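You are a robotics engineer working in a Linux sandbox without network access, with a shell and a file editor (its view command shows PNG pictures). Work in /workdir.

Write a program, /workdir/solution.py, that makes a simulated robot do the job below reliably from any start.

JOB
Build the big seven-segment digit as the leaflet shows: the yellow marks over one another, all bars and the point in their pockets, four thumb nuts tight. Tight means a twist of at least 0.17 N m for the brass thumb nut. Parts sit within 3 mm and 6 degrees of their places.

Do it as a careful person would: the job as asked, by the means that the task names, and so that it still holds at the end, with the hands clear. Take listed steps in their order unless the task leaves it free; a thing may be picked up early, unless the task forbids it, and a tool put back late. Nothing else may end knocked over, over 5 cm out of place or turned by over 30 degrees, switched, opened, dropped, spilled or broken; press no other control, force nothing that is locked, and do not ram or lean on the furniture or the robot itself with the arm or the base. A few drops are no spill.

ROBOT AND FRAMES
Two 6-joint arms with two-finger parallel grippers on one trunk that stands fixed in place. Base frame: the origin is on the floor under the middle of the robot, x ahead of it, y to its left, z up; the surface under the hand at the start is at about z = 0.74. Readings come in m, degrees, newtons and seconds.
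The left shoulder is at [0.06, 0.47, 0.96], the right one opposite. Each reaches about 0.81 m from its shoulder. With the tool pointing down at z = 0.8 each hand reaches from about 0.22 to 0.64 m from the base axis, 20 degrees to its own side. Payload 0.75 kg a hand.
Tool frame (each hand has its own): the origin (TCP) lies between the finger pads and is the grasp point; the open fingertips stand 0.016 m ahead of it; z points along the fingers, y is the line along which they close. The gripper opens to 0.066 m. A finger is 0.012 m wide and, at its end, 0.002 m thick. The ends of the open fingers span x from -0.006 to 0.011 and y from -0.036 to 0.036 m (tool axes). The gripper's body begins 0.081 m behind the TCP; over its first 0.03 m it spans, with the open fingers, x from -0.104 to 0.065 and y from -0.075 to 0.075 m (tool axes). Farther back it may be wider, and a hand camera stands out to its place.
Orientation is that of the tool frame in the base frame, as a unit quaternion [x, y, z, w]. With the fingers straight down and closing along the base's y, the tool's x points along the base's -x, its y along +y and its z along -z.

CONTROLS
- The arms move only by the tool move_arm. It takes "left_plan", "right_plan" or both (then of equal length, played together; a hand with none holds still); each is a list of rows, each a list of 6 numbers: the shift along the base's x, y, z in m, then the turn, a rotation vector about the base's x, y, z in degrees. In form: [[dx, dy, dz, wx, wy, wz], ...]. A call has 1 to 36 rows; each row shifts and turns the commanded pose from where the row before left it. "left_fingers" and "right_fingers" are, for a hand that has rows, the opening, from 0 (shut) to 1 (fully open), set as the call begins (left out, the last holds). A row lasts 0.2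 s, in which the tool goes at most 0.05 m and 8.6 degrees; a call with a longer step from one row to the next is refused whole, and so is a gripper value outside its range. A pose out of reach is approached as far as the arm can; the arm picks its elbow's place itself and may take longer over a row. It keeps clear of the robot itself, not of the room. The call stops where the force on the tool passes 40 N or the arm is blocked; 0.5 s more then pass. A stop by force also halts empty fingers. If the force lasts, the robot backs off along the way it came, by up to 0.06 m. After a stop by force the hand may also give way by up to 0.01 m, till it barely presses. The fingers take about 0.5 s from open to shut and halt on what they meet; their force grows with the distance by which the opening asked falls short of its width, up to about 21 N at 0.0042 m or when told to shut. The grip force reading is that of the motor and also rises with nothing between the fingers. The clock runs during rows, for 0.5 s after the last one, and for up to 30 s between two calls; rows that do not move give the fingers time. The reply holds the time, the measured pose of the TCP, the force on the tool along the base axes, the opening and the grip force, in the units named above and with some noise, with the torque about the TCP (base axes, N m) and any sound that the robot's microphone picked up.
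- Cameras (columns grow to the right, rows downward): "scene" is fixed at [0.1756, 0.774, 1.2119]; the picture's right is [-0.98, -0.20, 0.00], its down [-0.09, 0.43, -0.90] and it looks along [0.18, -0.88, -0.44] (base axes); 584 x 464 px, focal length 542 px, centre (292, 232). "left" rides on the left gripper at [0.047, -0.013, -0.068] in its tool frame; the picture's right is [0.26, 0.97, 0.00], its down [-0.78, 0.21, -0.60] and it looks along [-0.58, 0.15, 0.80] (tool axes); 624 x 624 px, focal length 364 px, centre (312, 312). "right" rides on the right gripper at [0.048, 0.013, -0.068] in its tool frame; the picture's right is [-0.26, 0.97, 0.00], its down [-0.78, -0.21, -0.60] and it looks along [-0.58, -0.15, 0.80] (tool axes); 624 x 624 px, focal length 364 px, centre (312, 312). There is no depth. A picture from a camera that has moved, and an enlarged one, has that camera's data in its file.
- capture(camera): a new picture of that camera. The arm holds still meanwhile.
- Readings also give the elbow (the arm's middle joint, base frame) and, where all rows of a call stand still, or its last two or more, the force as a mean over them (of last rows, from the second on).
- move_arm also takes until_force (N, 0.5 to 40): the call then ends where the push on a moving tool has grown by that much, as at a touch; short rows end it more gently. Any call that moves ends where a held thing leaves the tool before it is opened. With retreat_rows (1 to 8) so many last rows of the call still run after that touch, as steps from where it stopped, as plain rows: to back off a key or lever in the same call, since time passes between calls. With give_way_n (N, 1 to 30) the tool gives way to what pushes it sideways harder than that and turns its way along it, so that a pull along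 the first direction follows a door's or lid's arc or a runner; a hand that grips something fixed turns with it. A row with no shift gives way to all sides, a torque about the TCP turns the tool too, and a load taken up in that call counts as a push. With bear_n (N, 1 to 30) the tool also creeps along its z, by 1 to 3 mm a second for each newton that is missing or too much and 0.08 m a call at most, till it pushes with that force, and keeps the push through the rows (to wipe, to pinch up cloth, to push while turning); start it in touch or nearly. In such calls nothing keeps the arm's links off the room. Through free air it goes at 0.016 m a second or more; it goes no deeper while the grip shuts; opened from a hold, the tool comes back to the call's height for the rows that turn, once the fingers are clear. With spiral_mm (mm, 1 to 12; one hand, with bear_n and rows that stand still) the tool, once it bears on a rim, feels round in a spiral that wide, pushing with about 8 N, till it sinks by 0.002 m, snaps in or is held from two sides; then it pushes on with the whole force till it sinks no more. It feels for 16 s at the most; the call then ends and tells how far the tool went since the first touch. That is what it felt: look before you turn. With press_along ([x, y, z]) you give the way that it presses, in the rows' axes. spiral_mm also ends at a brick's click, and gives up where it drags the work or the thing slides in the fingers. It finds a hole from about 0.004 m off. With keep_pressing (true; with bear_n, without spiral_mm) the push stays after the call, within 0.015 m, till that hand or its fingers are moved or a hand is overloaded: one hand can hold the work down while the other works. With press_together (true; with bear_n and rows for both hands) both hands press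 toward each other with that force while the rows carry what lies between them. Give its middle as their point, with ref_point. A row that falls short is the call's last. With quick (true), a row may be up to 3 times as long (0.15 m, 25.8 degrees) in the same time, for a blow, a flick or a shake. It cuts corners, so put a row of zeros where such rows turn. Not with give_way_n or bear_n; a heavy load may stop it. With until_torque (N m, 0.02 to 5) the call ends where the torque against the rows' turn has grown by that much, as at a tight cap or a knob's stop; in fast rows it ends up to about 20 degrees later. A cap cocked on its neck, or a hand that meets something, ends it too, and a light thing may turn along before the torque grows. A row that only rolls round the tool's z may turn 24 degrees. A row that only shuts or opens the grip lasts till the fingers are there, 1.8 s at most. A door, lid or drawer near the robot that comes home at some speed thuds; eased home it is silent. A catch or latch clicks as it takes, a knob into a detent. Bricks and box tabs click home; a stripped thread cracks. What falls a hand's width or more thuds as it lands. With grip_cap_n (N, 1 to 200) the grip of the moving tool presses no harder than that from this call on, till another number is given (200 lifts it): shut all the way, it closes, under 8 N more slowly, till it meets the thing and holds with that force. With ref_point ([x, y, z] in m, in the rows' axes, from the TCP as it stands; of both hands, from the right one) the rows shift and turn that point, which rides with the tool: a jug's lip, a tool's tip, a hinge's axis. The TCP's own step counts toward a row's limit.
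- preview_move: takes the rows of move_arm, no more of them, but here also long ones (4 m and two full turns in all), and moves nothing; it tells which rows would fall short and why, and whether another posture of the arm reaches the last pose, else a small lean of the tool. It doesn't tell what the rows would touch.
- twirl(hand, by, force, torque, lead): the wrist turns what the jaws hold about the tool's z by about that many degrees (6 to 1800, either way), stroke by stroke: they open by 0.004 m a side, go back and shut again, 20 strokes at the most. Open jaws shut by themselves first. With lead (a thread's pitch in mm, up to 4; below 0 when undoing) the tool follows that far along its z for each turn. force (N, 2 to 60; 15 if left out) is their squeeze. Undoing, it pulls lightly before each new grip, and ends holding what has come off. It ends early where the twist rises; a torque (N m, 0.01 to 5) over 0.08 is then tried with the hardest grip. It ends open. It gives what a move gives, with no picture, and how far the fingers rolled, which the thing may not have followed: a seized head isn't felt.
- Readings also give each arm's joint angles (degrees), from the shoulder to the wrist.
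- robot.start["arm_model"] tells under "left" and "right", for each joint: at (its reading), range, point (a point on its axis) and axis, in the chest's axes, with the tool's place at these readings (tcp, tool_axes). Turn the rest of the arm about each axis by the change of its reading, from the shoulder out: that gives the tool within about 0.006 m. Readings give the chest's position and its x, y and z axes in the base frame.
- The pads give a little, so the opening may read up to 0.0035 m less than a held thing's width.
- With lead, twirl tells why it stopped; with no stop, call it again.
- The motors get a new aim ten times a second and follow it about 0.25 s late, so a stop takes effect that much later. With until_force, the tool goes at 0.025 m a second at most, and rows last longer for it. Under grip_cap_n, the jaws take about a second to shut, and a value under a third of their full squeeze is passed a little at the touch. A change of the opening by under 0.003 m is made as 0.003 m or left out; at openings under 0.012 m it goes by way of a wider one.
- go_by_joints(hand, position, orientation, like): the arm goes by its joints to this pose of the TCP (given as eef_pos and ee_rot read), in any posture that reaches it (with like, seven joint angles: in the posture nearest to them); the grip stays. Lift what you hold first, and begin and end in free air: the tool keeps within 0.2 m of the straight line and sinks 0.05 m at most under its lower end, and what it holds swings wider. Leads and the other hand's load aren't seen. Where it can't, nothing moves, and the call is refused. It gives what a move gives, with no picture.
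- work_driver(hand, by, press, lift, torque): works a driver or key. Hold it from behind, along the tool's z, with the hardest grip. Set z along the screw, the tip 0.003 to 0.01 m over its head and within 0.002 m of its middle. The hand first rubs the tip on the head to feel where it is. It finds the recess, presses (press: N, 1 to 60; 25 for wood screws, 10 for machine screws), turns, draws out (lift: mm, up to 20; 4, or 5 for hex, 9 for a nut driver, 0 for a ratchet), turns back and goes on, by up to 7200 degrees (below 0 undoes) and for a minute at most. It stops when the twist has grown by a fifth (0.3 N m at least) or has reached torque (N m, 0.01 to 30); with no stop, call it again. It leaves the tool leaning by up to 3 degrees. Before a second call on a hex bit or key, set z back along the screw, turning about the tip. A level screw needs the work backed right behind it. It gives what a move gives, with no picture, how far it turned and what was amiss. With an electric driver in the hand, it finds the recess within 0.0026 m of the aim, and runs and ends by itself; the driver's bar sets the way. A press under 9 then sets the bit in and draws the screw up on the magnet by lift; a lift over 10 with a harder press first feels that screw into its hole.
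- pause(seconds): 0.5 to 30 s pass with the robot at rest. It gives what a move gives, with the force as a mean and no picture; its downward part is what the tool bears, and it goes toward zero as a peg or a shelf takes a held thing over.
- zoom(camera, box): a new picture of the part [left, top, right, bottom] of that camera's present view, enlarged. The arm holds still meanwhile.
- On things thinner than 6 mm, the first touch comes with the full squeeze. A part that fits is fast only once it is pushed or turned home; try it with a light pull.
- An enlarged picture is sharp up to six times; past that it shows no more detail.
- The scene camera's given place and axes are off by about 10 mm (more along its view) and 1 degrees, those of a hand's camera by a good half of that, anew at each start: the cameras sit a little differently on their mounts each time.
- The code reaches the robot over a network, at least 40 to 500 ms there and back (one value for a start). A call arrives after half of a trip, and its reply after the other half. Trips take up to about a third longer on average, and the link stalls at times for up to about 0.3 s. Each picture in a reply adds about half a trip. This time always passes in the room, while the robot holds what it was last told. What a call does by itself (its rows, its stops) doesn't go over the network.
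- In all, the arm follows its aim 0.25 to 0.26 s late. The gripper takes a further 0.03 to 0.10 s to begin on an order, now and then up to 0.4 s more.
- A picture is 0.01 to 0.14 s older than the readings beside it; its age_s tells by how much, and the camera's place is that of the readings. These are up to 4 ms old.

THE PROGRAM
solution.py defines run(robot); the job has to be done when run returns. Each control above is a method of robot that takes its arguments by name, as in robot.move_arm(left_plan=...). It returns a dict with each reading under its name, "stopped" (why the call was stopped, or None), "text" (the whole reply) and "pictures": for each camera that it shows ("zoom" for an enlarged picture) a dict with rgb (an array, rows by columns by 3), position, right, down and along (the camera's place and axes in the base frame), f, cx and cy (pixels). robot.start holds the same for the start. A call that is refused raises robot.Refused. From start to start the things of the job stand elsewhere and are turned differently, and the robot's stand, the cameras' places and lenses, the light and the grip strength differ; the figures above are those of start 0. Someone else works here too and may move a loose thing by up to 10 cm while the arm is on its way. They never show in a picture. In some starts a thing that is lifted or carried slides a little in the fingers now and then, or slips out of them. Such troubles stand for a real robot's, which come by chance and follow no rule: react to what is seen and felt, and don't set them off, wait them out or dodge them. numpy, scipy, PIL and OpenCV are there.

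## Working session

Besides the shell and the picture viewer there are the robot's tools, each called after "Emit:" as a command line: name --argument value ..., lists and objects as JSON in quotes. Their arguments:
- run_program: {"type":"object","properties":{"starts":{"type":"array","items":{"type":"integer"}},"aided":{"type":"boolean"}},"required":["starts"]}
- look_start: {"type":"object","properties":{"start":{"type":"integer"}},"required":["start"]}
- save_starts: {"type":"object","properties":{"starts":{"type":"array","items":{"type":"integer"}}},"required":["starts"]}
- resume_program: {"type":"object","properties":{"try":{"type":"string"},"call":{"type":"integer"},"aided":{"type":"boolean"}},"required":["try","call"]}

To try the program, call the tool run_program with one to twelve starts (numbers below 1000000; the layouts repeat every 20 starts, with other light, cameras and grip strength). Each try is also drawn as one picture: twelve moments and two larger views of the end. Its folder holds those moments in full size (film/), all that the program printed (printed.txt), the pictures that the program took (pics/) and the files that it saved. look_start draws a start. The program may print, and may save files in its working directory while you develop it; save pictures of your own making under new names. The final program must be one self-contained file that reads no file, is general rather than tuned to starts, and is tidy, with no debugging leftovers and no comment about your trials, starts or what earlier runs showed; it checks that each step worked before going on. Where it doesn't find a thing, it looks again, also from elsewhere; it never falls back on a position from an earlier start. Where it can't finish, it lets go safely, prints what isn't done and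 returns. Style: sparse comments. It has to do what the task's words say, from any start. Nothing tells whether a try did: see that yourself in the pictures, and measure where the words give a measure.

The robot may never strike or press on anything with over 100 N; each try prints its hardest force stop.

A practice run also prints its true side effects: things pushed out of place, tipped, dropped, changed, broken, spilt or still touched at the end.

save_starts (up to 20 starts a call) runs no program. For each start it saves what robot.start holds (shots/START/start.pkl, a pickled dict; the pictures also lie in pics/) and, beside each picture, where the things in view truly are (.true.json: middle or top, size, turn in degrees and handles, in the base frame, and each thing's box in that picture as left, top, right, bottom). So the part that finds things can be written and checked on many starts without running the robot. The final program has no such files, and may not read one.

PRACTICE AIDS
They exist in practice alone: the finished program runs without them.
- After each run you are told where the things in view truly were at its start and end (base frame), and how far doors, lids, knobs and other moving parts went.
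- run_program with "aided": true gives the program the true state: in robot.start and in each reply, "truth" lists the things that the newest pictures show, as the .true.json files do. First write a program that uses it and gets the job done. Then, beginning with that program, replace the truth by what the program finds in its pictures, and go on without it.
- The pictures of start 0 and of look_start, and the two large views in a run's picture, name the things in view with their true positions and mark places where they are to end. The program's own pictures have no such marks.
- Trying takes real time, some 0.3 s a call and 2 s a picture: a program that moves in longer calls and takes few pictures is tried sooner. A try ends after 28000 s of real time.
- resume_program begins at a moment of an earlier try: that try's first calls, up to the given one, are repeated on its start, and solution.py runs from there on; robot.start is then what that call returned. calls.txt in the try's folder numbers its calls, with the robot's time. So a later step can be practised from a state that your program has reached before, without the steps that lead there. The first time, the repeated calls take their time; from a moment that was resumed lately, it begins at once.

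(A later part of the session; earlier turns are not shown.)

```bash
cd /workdir; ls runs/049_start800/pics | grep png | sort -n | tail -60 | tr '\n' ' '; echo; cat dev/seq.py; cut -c1-200 runs/049_start800/out.txt | grep '^   [0-9]' | cut -c1-150 | tail -30; cat src/h_parts.py; grep -n "NUT" src/c_shapes.py src/j_plan.py
```

```text
1488_right.png 1493_left.png 1497_right.png 1499_right.png 1503_zoom.png 1507_zoom.png 1523_right.png 1525_right.png 1528_right.png 1530_zoom.png 1533_zoom.png 1548_right.png 1556_right.png 1559_right.png 1563_right.png 1569_right.png 1571_right.png 1575_right.png 1580_right.png 1594_right.png 1607_right.png 1621_right.png 1634_right.png 1647_right.png 1660_right.png 1673_right.png 1686_right.png 1699_right.png 1713_right.png 1726_right.png 1739_right.png 1752_right.png 1765_right.png 1778_right.png 1791_right.png 1805_right.png 1815_right.png 1819_right.png 1820_right.png 1824_right.png 1828_right.png 1832_right.png 1836_right.png 1837_right.png 1841_right.png 1845_right.png 1849_right.png 1853_right.png 1854_right.png 1858_right.png 1862_right.png 1866_right.png 1870_right.png 1871_right.png 1875_right.png 1877_right.png 1880_right.png 1882_right.png 1884_right.png 1886_right.png 
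# seq.py RUN from to cols h [step]: tiles a try's pictures by number
import sys,glob,os
sys.path.insert(0,'/workdir/dev'); from tile import tile
P=sorted(glob.glob(f'/workdir/runs/{sys.argv[1]}/pics/*.png'),key=lambda p:int(os.path.basename(p).split('_')[0]))
P=[p for p in P if int(sys.argv[2])<=int(os.path.basename(p).split('_')[0])<=int(sys.argv[3])][::int(sys.argv[6]) if len(sys.argv)>6 else 1]
print(' '.join(os.path.basename(p)[:-4] for p in P))
if len(sys.argv)>4: tile(P,'/workdir/view/a.jpg',int(sys.argv[4]),int(sys.argv[5]))
   1650 e15 c0 [-1.1 -0.3 0.1 -0.2 0.2 0.3] tw 0.10 as 0.6 w22.2 [-0.6 0.3 0.0 -0.0 0.1 0.3] [-0.3  0.4  0.3] [0.64 0.36] 
   1680 e-15 c0 nut s0.84 [ 0.3  0.1 -0.1] z50.0 [0.5 0.2 -0.2 -0.0 -0.1 -0.2] tw 0.01 as 0.1 w22.2 [-0.1 -0.3 -0.1 -0.1 0.2 0.1] [ 1.1  0.9 -0.2] [0.
   1710 e0 c0 [0.3 -0.6 -0.3 -0.2 0.1 -0.2] tw 0.01 as 0.5 w22.2 [0.2 -0.0 -0.5 -0.1 -0.0 0.0] [-0.6 -1.6 -0.3] [0.64 0.36] 
   1740 e15 c0 [-0.4 -1.5 -0.5 -0.5 0.2 0.0] tw 0.06 as 0.2 w22.2 [-0.2 -1.0 -0.9 -0.2 0.1 0.2] [-0.7  0.6  0.3] [0.64 0.36] 
   1770 e-15 c0 [-0.1 -0.9 -0.9 -0.2 0.0 -0.2] tw -0.01 as 0.3 w22.2 [-0.3 -0.8 -1.1 -0.1 0.0 0.3] [-0.7 -1.5  0.3] [0.64 0.36] 
   1800 e0 c0 nut s0.85 [-0.5  0.1  0.2] z50.1 [-1.1 -0.9 -0.6 -0.2 0.1 0.0] tw 0.04 as 0.3 w22.2 [-0.7 -0.7 -0.8 -0.2 0.1 0.0] [2.1 0.8 0.9] [0.64 0.
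   1830 e15 c0 [-0.4 0.2 -0.4 -0.0 0.1 0.5] tw 0.04 as 0.9 w22.2 [-0.4 0.4 -0.5 -0.0 -0.0 0.4] [-1.8 -0.2 -0.5] [0.64 0.36] 
   1860 e-15 c0 [-0.5 -0.2 -0.5 -0.2 -0.0 -0.1] tw 0.01 as 0.3 w22.2 [-0.7 -0.4 -0.6 -0.2 0.0 0.4] [1.  0.9 0.3] [0.64 0.36] 
   1890 e0 c0 [-0.9 -0.3 -0.8 -0.1 0.2 0.1] tw 0.01 as 0.4 w22.2 [-0.7 -0.5 -0.8 -0.2 0.0 -0.0] [-0.3 -1.2 -0.3] [0.64 0.36] 
   1920 e15 c0 nut s0.78 [ 0.2 -0.2 -0. ] z50.1 [-0.3 -0.8 -0.1 -0.3 0.1 0.1] tw 0.05 as 0.3 w22.2 [-0.4 -0.3 -0.2 -0.2 0.1 0.1] [-0.2 -0.6  0.3] [0.6
   1950 e-15 c0 [-0.2 0.1 -0.2 -0.1 0.1 0.1] tw 0.05 as 0.8 w22.2 [-0.6 -0.0 -0.2 -0.1 0.2 0.4] [-0.1  1.   0.7] [0.64 0.36] 
   1980 e0 c0 [0.0 -0.3 -0.3 -0.2 0.0 0.2] tw 0.08 as 0.6 w22.2 [0.3 -0.1 -0.4 -0.1 -0.1 0.0] [ 0.7  0.1 -0.3] [0.64 0.36] 
   2010 e15 c0 [-0.6 -0.1 -0.5 -0.1 0.2 -0.0] tw 0.02 as 0.4 w22.2 [-0.1 -0.2 -0.6 -0.1 0.0 0.3] [-0.1 -1.2  0.4] [0.64 0.36] 
   2040 e-15 c0 nut s0.78 [-0.3  0.2  0.1] z50.3 [-1.2 -0.9 -0.3 -0.4 0.2 -0.0] tw 0.09 as 0.5 w22.2 [-1.1 -0.3 -0.7 -0.1 0.1 -0.1] [ 0.5 -1.1  0.5] [
   2070 e0 c0 [-0.6 -0.1 -0.0 -0.2 0.0 0.2] tw 0.08 as 0.9 w22.2 [0.0 -0.3 -0.4 -0.2 -0.1 -0.2] [-0.6 -0.8 -0.3] [0.64 0.36] 
   2100 e15 c0 [-1.1 0.3 -0.4 -0.0 0.2 0.3] tw 0.08 as 0.0 w22.2 [-0.8 0.2 -0.3 -0.1 0.1 0.2] [1.5 1.7 0. ] [0.64 0.36] 
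   2130 e-15 c0  TRUE mid [-92, -48] [] [] 2130 0.11 [-0.1 -0.5 -0.2 -0.2 -0.0 -0.1] tw 0.02 as 0.9 w22.2 [-1.0 -0.1 -0.2 -0.2 0.2 0.4] [ 1.5  1.5 -0.
   2160 e0 c0  TRUE mid [-92, -48] [] [] 2160 0.11 nut s0.85 [ 0.8 -0.2  0.1] z50.4 [0.6 -0.6 -0.2 -0.2 -0.0 0.1] tw 0.06 as 0.8 w22.2 [0.8 0.0 -0.2 -
   2190 e15 c0  TRUE mid [-92, -48] [] [] 2190 0.11 [-0.1 0.0 -0.3 -0.0 0.2 -0.0] tw 0.06 as 0.7 w22.2 [-0.2 -0.5 -0.3 -0.2 -0.0 -0.2] [-0.5 -1.  -0.6
   2220 e-15 c0  TRUE mid [-92, -48] [] [] 2220 0.11 [-0.4 -0.4 -0.3 -0.2 0.0 -0.1] tw 0.09 as 0.8 w22.2 [-0.5 -0.9 -0.5 -0.2 0.1 -0.3] [0.4 0.9 0.5] 
   2250 e0 c0  TRUE mid [-92, -48] [] [] 2250 0.11 [0.0 -0.6 -0.5 -0.1 -0.1 -0.3] tw 0.07 as 0.4 w22.2 [-0.2 -0.6 -0.5 -0.2 0.1 -0.2] [-0.1  1.8  2.2]
   2280 e15 c0  TRUE mid [-92, -48] [] [] 2280 0.11 nut s0.88 [ 0.1  0.8 -0.2] z50.1 [-0.6 0.5 -0.8 -0.1 0.2 0.3] tw 0.08 as 0.1 w22.2 [-0.1 0.2 -0.7 
   2310 e-15 c0  TRUE mid [-92, -48] [] [] 2310 0.11 [-0.2 0.4 0.3 0.2 -0.1 0.3] tw 0.08 as 0.3 w22.2 [0.1 0.1 0.4 0.1 -0.1 -0.2] [0.8 0.3 0.2] [0.64 
   2340 e0 c0  TRUE mid [-92, -48] [] [] 2340 0.11 [-1.0 -0.6 0.2 -0.1 0.2 -0.1] tw 0.05 as 1.0 w22.2 [-0.2 -1.1 0.3 -0.1 0.2 -0.3] [ 1.6  2.  -0.3] [
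   2370 e15 c0  TRUE mid [-92, -48] [] [] 2370 0.11 [0.5 -1.1 0.2 -0.2 -0.0 -0.3] tw 0.08 as 0.7 w22.2 [0.1 -0.6 0.1 -0.2 -0.1 -0.0] [-0.7  0.3 -0.2] 
   2400 e-15 c0  TRUE mid [-92, -48] [] [] 2400 0.11 nut s0.76 [-1.1 -0.2 -0.4] z49.7 [-1.7 -0.3 -0.2 -0.1 0.2 0.1] tw 0.07 as 0.3 w22.2 [-1.1 -0.4 -0
   2430 e0 c0  TRUE mid [-92, -48] [] [] 2430 0.11 [-0.7 -0.0 -0.6 -0.1 0.0 0.1] tw 0.07 as 0.9 w22.2 [-0.5 -0.6 -0.6 -0.2 0.0 -0.4] [ 0.3 -0.6  0. ] 
   2460 e15 c0  TRUE mid [-92, -48] [] [] 2460 0.11 [-0.5 -0.0 -0.5 -0.1 0.0 0.1] tw 0.09 as 0.8 w22.2 [-1.2 0.5 -0.5 -0.1 0.1 0.2] [ 1.2 -0.3  3.6] [
   2490 e-15 c1  TRUE mid [-92, -48] [] [] 2490 0.11 [0.9 -0.2 0.4 0.2 -0.0 -0.2] tw 0.10 as 0.2 w22.2 [-0.1 0.1 0.4 0.1 -0.1 0.0] [-0.9  0.2  0.4] [0
   2520 e0 c1  TRUE mid [-92, -48] [] [] 2520 0.11 nut s0.88 [ 0.6 -0.   0.6] z50.3 [0.3 -0.5 0.9 -0.0 -0.1 0.0] tw 0.07 as 0.2 w22.2 [0.3 -0.3 0.6 -0


def postures(shape):
    """Orientations in which a small part may be found."""
    def around(tilt, axis, span, step):
        return [turn(EZ, yaw) @ turn(axis, tilt) for yaw in range(0, span, step)]
    if shape is SPACER:
        return [np.eye(3)] + around(90, EY, 180, 15) + around(50, EY, 360, 30)
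    if shape is NUT:
        return [rotation for tilt in (0, 180) for rotation in around(tilt, EY, 30, 10)] + [
            rotation for tilt in (27, 42, 56, 88, 124, 150) for rotation in around(tilt, EY, 360, 24)]
    if shape is POINT:
        return [np.eye(3), turn(EY, 180)] + around(85, EY, 360, 20)
    return around(0, EX, 180, 8) + around(180, EX, 180, 12) + around(88, EX, 360, 12) + around(45, EX, 360, 12)


def resting(shape, rotation, middle, floor):
    """The pose with the shape's middle over this place and its lowest corner on the floor."""
    lowest = ((shape.corners - shape.middle) @ rotation[2]).min()
    return frame(np.r_[middle[:2], floor - lowest] - rotation @ shape.middle, rotation)


def standing_out(light, length):
    """How much brighter each pixel is than the brightest streak of this length that runs through it."""
    size, background = int(length) | 1, np.zeros_like(light)
    for heading in np.arange(12) * np.pi / 12:
        end = np.array([np.cos(heading), np.sin(heading)]) * (size // 2)
        ends = [(size // 2 + side * end).round().astype(int) for side in (1, -1)]
        streak = cv2.line(np.zeros((size, size), np.uint8), *ends, 1)
        background = np.maximum(background, cv2.morphologyEx(light, cv2.MORPH_OPEN, streak))
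    return np.log((light + 8) / (background + 8))


class PaintMap:
    """A picture's likeness to one paint, at a coarse scale, for matching silhouettes."""
    BORDER = 120

    def __init__(self, picture, paint):
        distance = norm(picture.on_level(picture.size * (0.5, 0.4), TRAY) - picture.eye)
        self.picture, self.zoom = picture, min(1.0, 1500 * min(distance, 0.4) / picture.focal)
        small = cv2.resize(picture.rgb, None, fx=self.zoom, fy=self.zoom, interpolation=cv2.INTER_AREA)
        small, metre = cv2.GaussianBlur(small, (3, 3), 0.6), picture.focal * self.zoom / min(distance, 0.4)
        alike = likeness(small, paint)
        if paint == PALE:
            _, labels, sizes, _ = cv2.connectedComponentsWithStats((alike > 0.5).astype(np.uint8))
            large = cv2.dilate(((sizes[:, 2:4].max(1) > 0.06 * metre)[labels] & (labels > 0)).astype(np.uint8), None)
            alike = np.where(large, alike * ramp(standing_out(small.mean(2), 0.036 * metre), 0.04, 0.14), alike)
        self.map = np.pad(alike, self.BORDER).astype(np.float32)
        for outline in cv2.findContours((self.map > 0.5).astype(np.uint8), cv2.RETR_LIST, cv2.CHAIN_APPROX_NONE)[0]:
            if 0 < cv2.contourArea(outline, True) < (0.011 * metre) ** 2:
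                cv2.fillPoly(self.map, [outline], 1)

    def pixels(self, points):
        return (self.picture.project(points) + 0.5) * self.zoom - 0.5 + self.BORDER

    def source(self, pixels):
        return (np.asarray(pixels) - self.BORDER + 0.5) / self.zoom - 0.5

    def outlines(self, hulls, pose):
        return [cv2.convexHull(self.pixels(apply(pose, hull)).clip(-9e3, 9e3).astype(np.float32))[:, 0] for hull in hulls]

    def match(self, shape, pose, slack=0):
        """How well the silhouette covers paint and only paint, and the pose moved to where it does so best."""
        outlines = self.outlines(shape.hulls, pose)
        low = np.concatenate(outlines).min(0).astype(int) - 4
        mask = np.zeros(np.minimum(np.concatenate(outlines).max(0).astype(int) + 6 - low, 200)[::-1], np.uint8)
        for outline in outlines:
            cv2.fillConvexPoly(mask, ((outline - low) * 8).astype(np.int32), 1, shift=3)
        (left, top), (height, width) = low - slack, np.array(mask.shape) + 2 * slack
        window = self.map[max(top, 0):top + height, max(left, 0):left + width]
        if window.shape != (height, width):
            return 0.0, pose
        rim = cv2.dilate(mask, np.ones((7, 7), np.uint8)) - cv2.dilate(mask, np.ones((3, 3), np.uint8))
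        template = (mask / max(mask.sum(), 1) - 0.8 * rim / max(rim.sum(), 1)).astype(np.float32)
        _, score, _, where = cv2.minMaxLoc(cv2.matchTemplate(window, template, cv2.TM_CCORR))
        middle = apply(pose, shape.middle)
        return score, moved(pose, self.picture.on_level(self.source(self.pixels(middle) + where - slack), middle[2]) - middle)

    def erase(self, hulls, pose):
        if self.picture.local(apply(pose, np.concatenate(hulls)))[:, 2].min() > 0.01:
            for outline in self.outlines(hulls, pose):
                cv2.fillConvexPoly(self.map, outline.round().astype(np.int32), 0)
                cv2.polylines(self.map, [outline.round().astype(np.int32)], True, 0, 4)


def fit_resting(world, shape, pictures, guess, leeway, others=()):
    """Fits a part that lies on something: its lowest corner stays at the height that it has in the guess."""
    floor, flat = apply(guess, shape.corners)[:, 2].min(), abs(guess[2, 2]) > 0.995
    fit, tilt = None, 0.3 if flat else 10
    for reaches in ((leeway, leeway * 0.6, 0.8), (0.8, 0.4, 0.25)):
        fit = Fit(shape, pictures, guess, (6, 6, 0.5, tilt, tilt, 12), reaches, others, start=fit and fit.pose)
        guess = resting(shape, (guess if flat else fit.pose)[:3, :3], apply(fit.pose, shape.middle), floor)
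    if shape in (SPACER, POINT):
        x, y, _ = fit.pose[:3, 2]
        heading = yaw_of(guess) if flat else math.degrees(math.atan2(y, x))
        fit.pose[:3, :3] = guess[:3, :3] if flat else turn(EZ, heading) @ turn(EY, tilt_of(fit.pose))
    corners = apply(fit.pose, shape.corners)
    inset = apply(fit.pose, shape.middle + 0.75 * (shape.corners - shape.middle))
    fit.afloat = abs((corners[:, 2] - world.floor(inset)).min())
    return fit


def identify(world, paints, shapes, pixel):
    """The best fit of any of these shapes, in any posture, around a pixel."""
    picture, best = paints.picture, None
    spot = picture.on_level(pixel, TRAY + 0.012)
    spot = picture.on_level(pixel, world.floor(spot) + 0.012)
    for floor in set(world.floor(spot + raised(circle(0, 0, 16, 6), 0)).round(3)):
        guesses = []
        for shape in shapes:
            for rotation in postures(shape):
                guess = resting(shape, rotation, spot, floor)
                middle = apply(guess, shape.middle)
                guess = moved(guess, picture.on_level(pixel, middle[2]) - middle)
                guesses.append((*paints.match(shape, guess, 24 if shape is BAR else 10), shape))
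        guesses = sorted((entry for entry in guesses if entry[0] > 0.3), key=lambda entry: -entry[0])
        upright = [entry for entry in guesses if entry[1][2, 2] > 0.99][:3]
        if SPACER in shapes:
            upright.append((0, frame(picture.on_level(pixel, floor + SPACER.height) - EZ * SPACER.height), SPACER))
        for _, guess, shape in upright + [entry for entry in guesses[:12 if NUT in shapes else 8] if entry[1][2, 2] < 0.99]:
            fit = fit_resting(world, shape, [picture], guess, 2.5)
            fit.cover = paints.match(shape, fit.pose)[0]
            fit.merit = fit.support + 0.6 * fit.cover + 0.04 * (guess[2, 2] > 0.99) - 0.15 * ramp(fit.afloat, 0.003, 0.008)
            if best is None or fit.merit > best.merit:
                best = fit
    return best


def parts_in(world, picture, shapes):
    """Fits of the loose small parts of these shapes, all of one paint, that the picture shows whole."""
    paints, found = PaintMap(picture, shapes[0].paint), []
    for thing in world.things:
        if thing.seat is not None and thing.shape in shapes:
            paints.erase(thing.shape.hulls, thing.pose)
        elif thing.shape in PLATES and BAR not in shapes:
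            paints.erase([thing.shape.points[thing.shape.paints == GOLD]], thing.pose)
            if SPACER in shapes and thing.shape is not REFLECTOR:
                paints.erase(thing.shape.hulls[1:], thing.pose)
    tried = np.zeros(paints.map.shape, np.uint8)
    for _ in range(60):
        solid = cv2.morphologyEx((paints.map > 0.5).astype(np.uint8), cv2.MORPH_CLOSE, np.ones((3, 3), np.uint8))
        solid = cv2.morphologyEx(solid, cv2.MORPH_OPEN, np.ones((5, 5), np.uint8))
        _, thickness, _, pixel = cv2.minMaxLoc(cv2.distanceTransform(solid, cv2.DIST_L2, 3) * (tried == 0))
        if thickness < 2:
            break
        labels = cv2.connectedComponents(solid)[1]
        blob = labels == labels[pixel[::-1]]
        spot = picture.on_level(paints.source(pixel), TRAY + 0.012)
        pixel_size = picture.local(spot)[2] / picture.focal / paints.zoom
        x, y, _ = apply(inv(world.base), spot)
        sprawls = np.ptp(np.argwhere(blob), axis=0).max() * pixel_size > (0.16 if BAR in shapes else 0.07)
        if sprawls or world.from_leaflet(spot) < -0.008 or not (abs(x) < 0.24 and -0.47 < y < 0.5):
            tried[blob] = 1
            continue
        cv2.circle(tried, pixel, int(np.clip(0.011 / pixel_size, 3, 60)), 1, -1)
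        fit = identify(world, paints, shapes, paints.source(pixel)) if thickness * pixel_size > 0.003 else None
        covers = fit and fit.cover > (0.3 if fit.shape is SPACER and fit.support > 0.65 else 0.5)
        if covers and fit.support > 0.55 and fit.matches > 25:
            paints.erase(fit.shape.hulls, fit.pose)
            if in_view(picture, fit, 1.5 if fit.shape is POINT else 1.05):
                found.append(fit)
    return found


def in_view(picture, thing, swell, others=()):
    """Whether the picture shows the whole of a thing's place, swollen by this factor."""
    shape = thing.shape
    return picture.shows(apply(thing.pose, shape.middle + swell * (shape.cloud[::5] - shape.middle)), others).all()
src/c_shapes.py:168:SPACER, NUT, BAR, POINT = spacer_shape(), nut_shape(), bar_shape(), point_shape()
src/j_plan.py:9:    NUT: [((0, 0, 9.5), AROUND, 24.1, 0)],
```

```bash
cd /workdir/dev; python3 seq.py 049_start800 1503 1580 4 400; sed -n '/def nut_shape/,/^def bar/p' ../src/c_shapes.py
```

```text
1503_zoom 1507_zoom 1523_right 1525_right 1528_right 1530_zoom 1533_zoom 1548_right 1556_right 1559_right 1563_right 1569_right 1571_right 1575_right 1580_right
def nut_shape():
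    shape = Shape('nut', GOLD, 1.5)
    shape.prism(circle(0, 0, 12.5, 12), 5, 15, creases=True)
    shape.prism(circle(0, 0, 6.5, 20), 0, 5, rims=(True, False))
    shape.patch(circle(0, 0, 3.3, 28), 15, ANY)
    shape.patch(circle(0, 0, 3.3, 28), 0, ANY, -EZ)
    return shape.finish()


def bar_shape():
```

View /workdir/view/a.jpg

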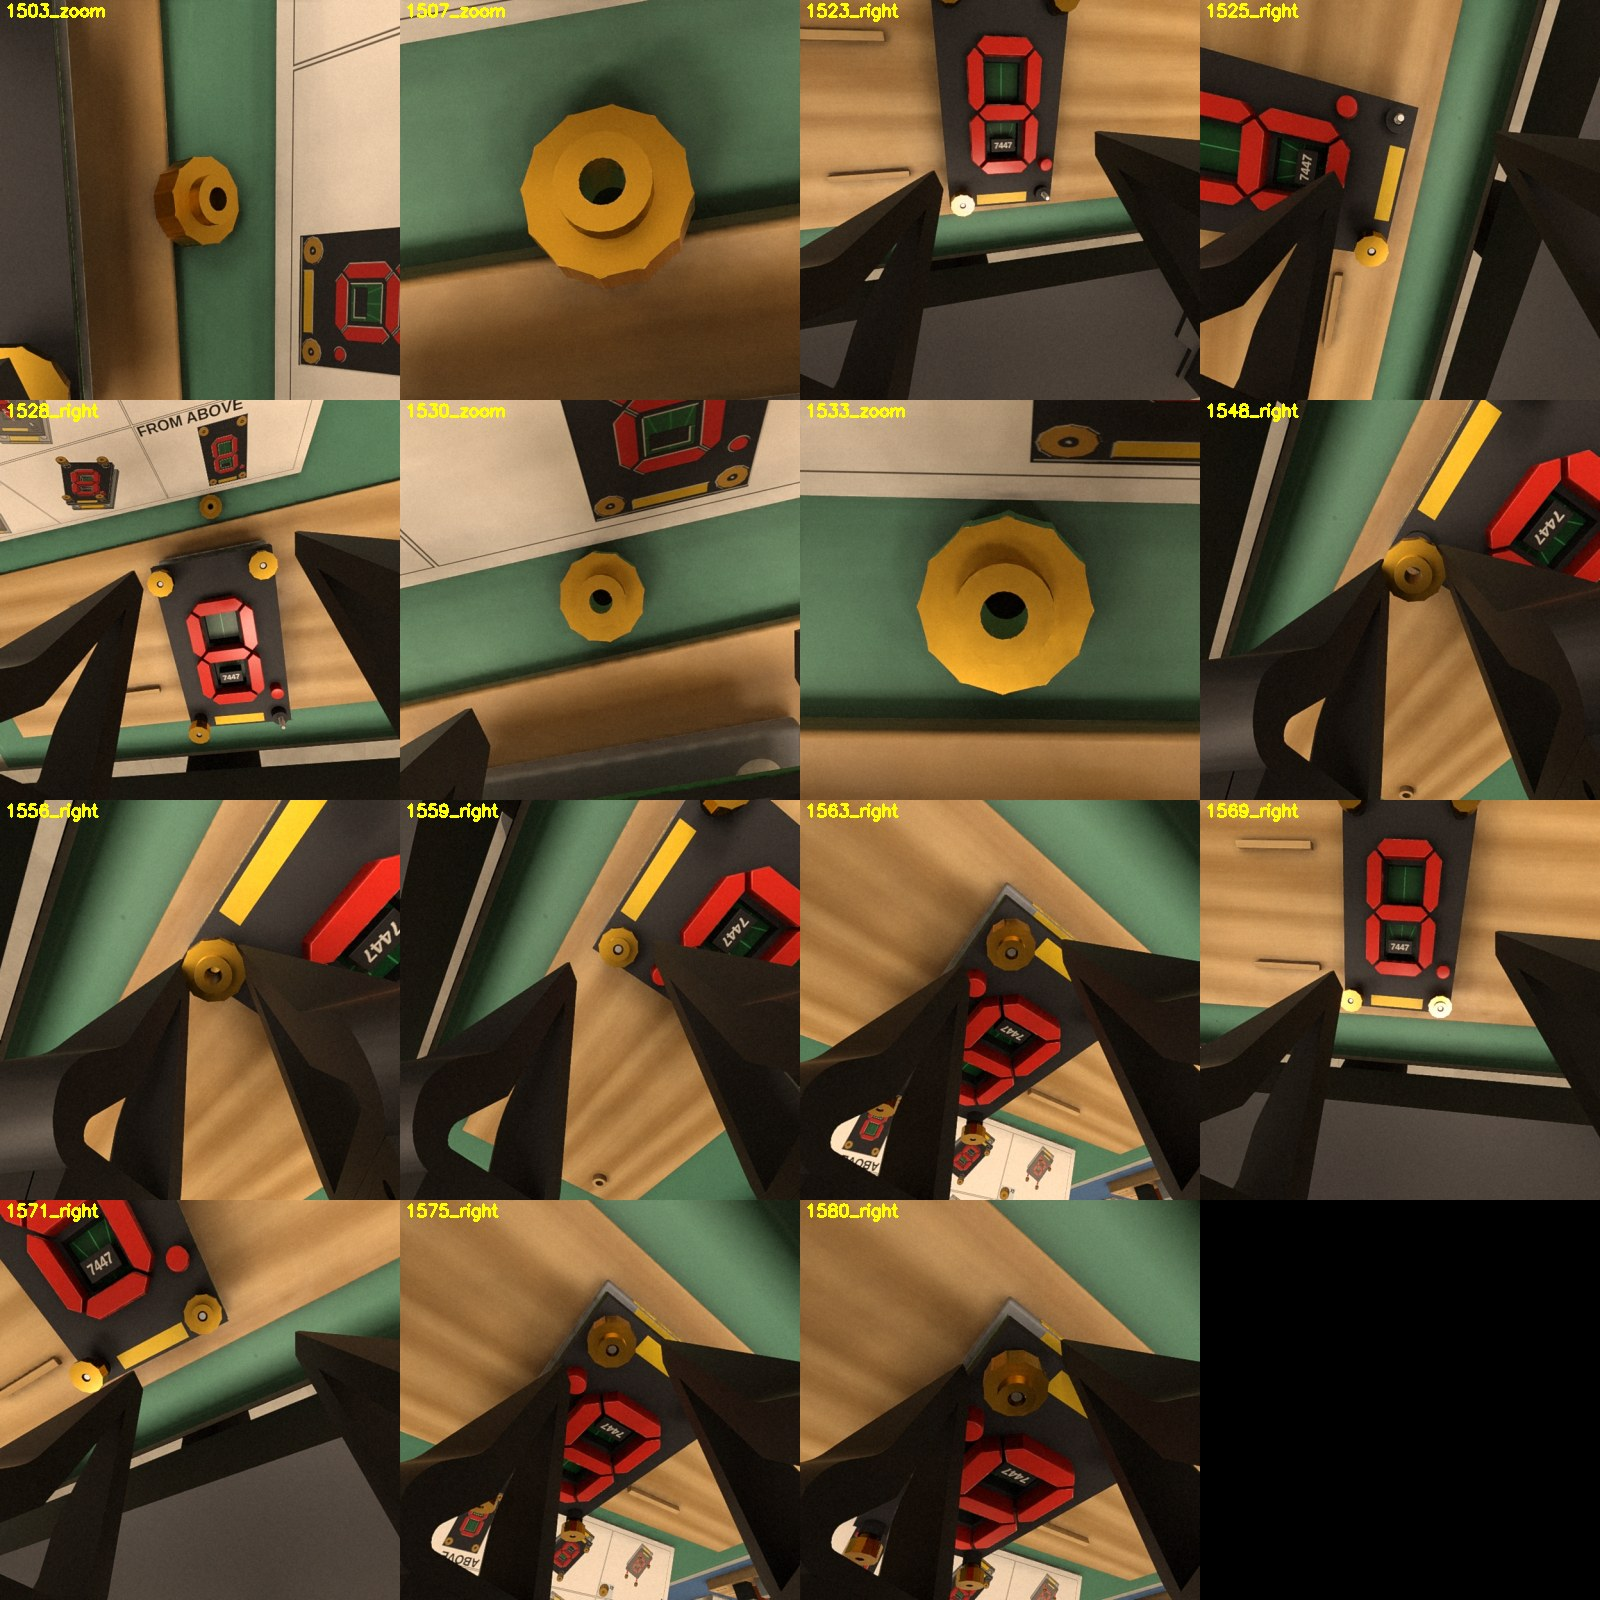

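```bash
cd /workdir; cp solution_v7.py solution.py
echo "--- twist per nut in the unaided final batches"
for d in runs/047_* runs/042_* runs/038_*; do echo $(basename $d) $(grep -o 'up to [0-9.]*' $d/printed.txt | cut -d' ' -f3 | tr '\n' ' ') '|' $(tail -1 $d/printed.txt | cut -c1-50); done
echo "--- measured heights after tightening, debug tries"
grep -h -o 'z[0-9.]* A nut is down.*' runs/0[3-4]*/out.txt | awk '{print substr($1,2), $(NF-2)}' | sort -n | awk '{a[NR]=$0} END{for(i=1;i<=8;i++)print a[i]; print "...", NR, "nuts"; for(i=NR-3;i<=NR;i++)print a[i]}'
echo "--- nut tilts at pick"
grep -h '^nut \[' runs/0[3-4]*/out.txt | grep -o 'tilt [0-9]*' | sort -k2 -n | uniq -c | tr '\n' ';'
echo; echo "--- height right after release"
grep -h 'grip.*sits' -r runs/0[3-4]*/out.txt -B1 | grep -A1 '^nut \[.*final' | grep -o 'sits s[0-9.]* n[0-9]* \[[^]]*\]' | awk '{print $6}' | sort -n | awk '{a[NR]=$0} END{for(i=1;i<=8;i++)printf "%s ",a[i]; printf "... median %s ... ",a[int(NR/2)]; for(i=NR-3;i<=NR;i++)printf "%s ",a[i]; print NR}'
```

```text
--- twist per nut in the unaided final batches
047_start800 0.39 0.41 0.42 | Not done: the four tight nuts
047_start801 0.45 0.44 0.41 0.43 | The digit is built and its four nuts are tight.
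047_start802 0.49 0.43 0.48 0.43 | The digit is built and its four nuts are tight.
047_start804 0.42 0.38 0.39 0.36 | The digit is built and its four nuts are tight.
047_start805 0.58 0.50 0.52 0.50 | The digit is built and its four nuts are tight.
047_start806 0.33 0.37 0.37 0.39 | The digit is built and its four nuts are tight.
047_start807 0.48 0.35 0.44 0.40 | The digit is built and its four nuts are tight.
047_start808 0.43 0.45 0.39 0.42 | The digit is built and its four nuts are tight.
047_start809 0.38 0.41 0.47 0.44 | The digit is built and its four nuts are tight.
047_start811 0.44 0.49 0.48 0.43 | The digit is built and its four nuts are tight.
047_start815 0.48 0.41 0.49 0.44 | The digit is built and its four nuts are tight.
047_start817 0.48 0.48 0.44 0.42 | The digit is built and its four nuts are tight.
042_start743 0.51 0.45 0.47 0.49 | The digit is built and its four nuts are tight.
042_start744 0.35 0.31 0.33 0.37 | The digit is built and its four nuts are tight.
042_start746 0.37 0.50 0.47 0.51 | The digit is built and its four nuts are tight.
042_start750 0.45 0.39 0.47 0.48 | The digit is built and its four nuts are tight.
042_start752 0.31 0.35 0.31 0.32 | The digit is built and its four nuts are tight.
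042_start753 0.41 0.35 0.37 0.34 | The digit is built and its four nuts are tight.
042_start754 0.31 0.38 0.39 0.36 | The digit is built and its four nuts are tight.
042_start755 | Not done: the upright bars and the point, the four
042_start756 0.50 0.45 0.50 0.45 | The digit is built and its four nuts are tight.
042_start757 0.47 0.34 0.47 0.38 | The digit is built and its four nuts are tight.
042_start758 0.39 0.38 0.34 0.36 | The digit is built and its four nuts are tight.
042_start759 0.50 0.40 0.41 0.38 | The digit is built and its four nuts are tight.
038_start600 0.50 0.38 0.26 0.42 | The digit is built and its four nuts are tight.
038_start601 0.42 0.51 0.38 0.30 | The digit is built and its four nuts are tight.
038_start602 0.35 0.52 0.53 0.38 | The digit is built and its four nuts are tight.
038_start603 0.29 0.45 0.42 0.18 | The digit is built and its four nuts are tight.
038_start604 0.20 0.31 0.33 0.32 | The digit is built and its four nuts are tight.
038_start605 0.37 0.45 0.50 0.51 | The digit is built and its four nuts are tight.
038_start606 0.30 0.32 0.44 0.33 | The digit is built and its four nuts are tight.
038_start607 0.22 0.33 0.42 0.44 | The digit is built and its four nuts are tight.
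038_start608 0.58 0.39 0.42 0.46 | The digit is built and its four nuts are tight.
038_start609 0.26 0.46 0.42 0.28 | The digit is built and its four nuts are tight.
038_start610 0.30 0.37 0.40 0.26 | The digit is built and its four nuts are tight.
038_start611 0.29 0.34 0.29 0.45 | The digit is built and its four nuts are tight.
--- measured heights after tightening, debug tries
50.6 0.11
54.1 0.25
54.1 0.45
54.2 0.49
54.3 0.44
54.4 0.30
54.4 0.35
54.6 0.33
... 46 nuts
56.0 0.35
56.0 0.46
56.0 0.53
56.1 0.51
--- nut tilts at pick
    243 tilt 0;      2 tilt 4;      1 tilt 8;      1 tilt 9;      2 tilt 10;      1 tilt 11;      1 tilt 12;      3 tilt 13;      1 tilt 14;      1 tilt 19;      7 tilt 42;      4 tilt 44;      1 tilt 45;      1 tilt 48;      1 tilt 49;      2 tilt 56;      2 tilt 57;      1 tilt 58;      2 tilt 88;      1 tilt 89;      7 tilt 90;      1 tilt 91;      1 tilt 151;      1 tilt 180;
--- height right after release
-8.9 -0.4 -0.4 -0.3 -0.3 -0.3 -0.3 -0.3 ... median 0.5 ... 2.1 2.3 2.3 2.9 192
```

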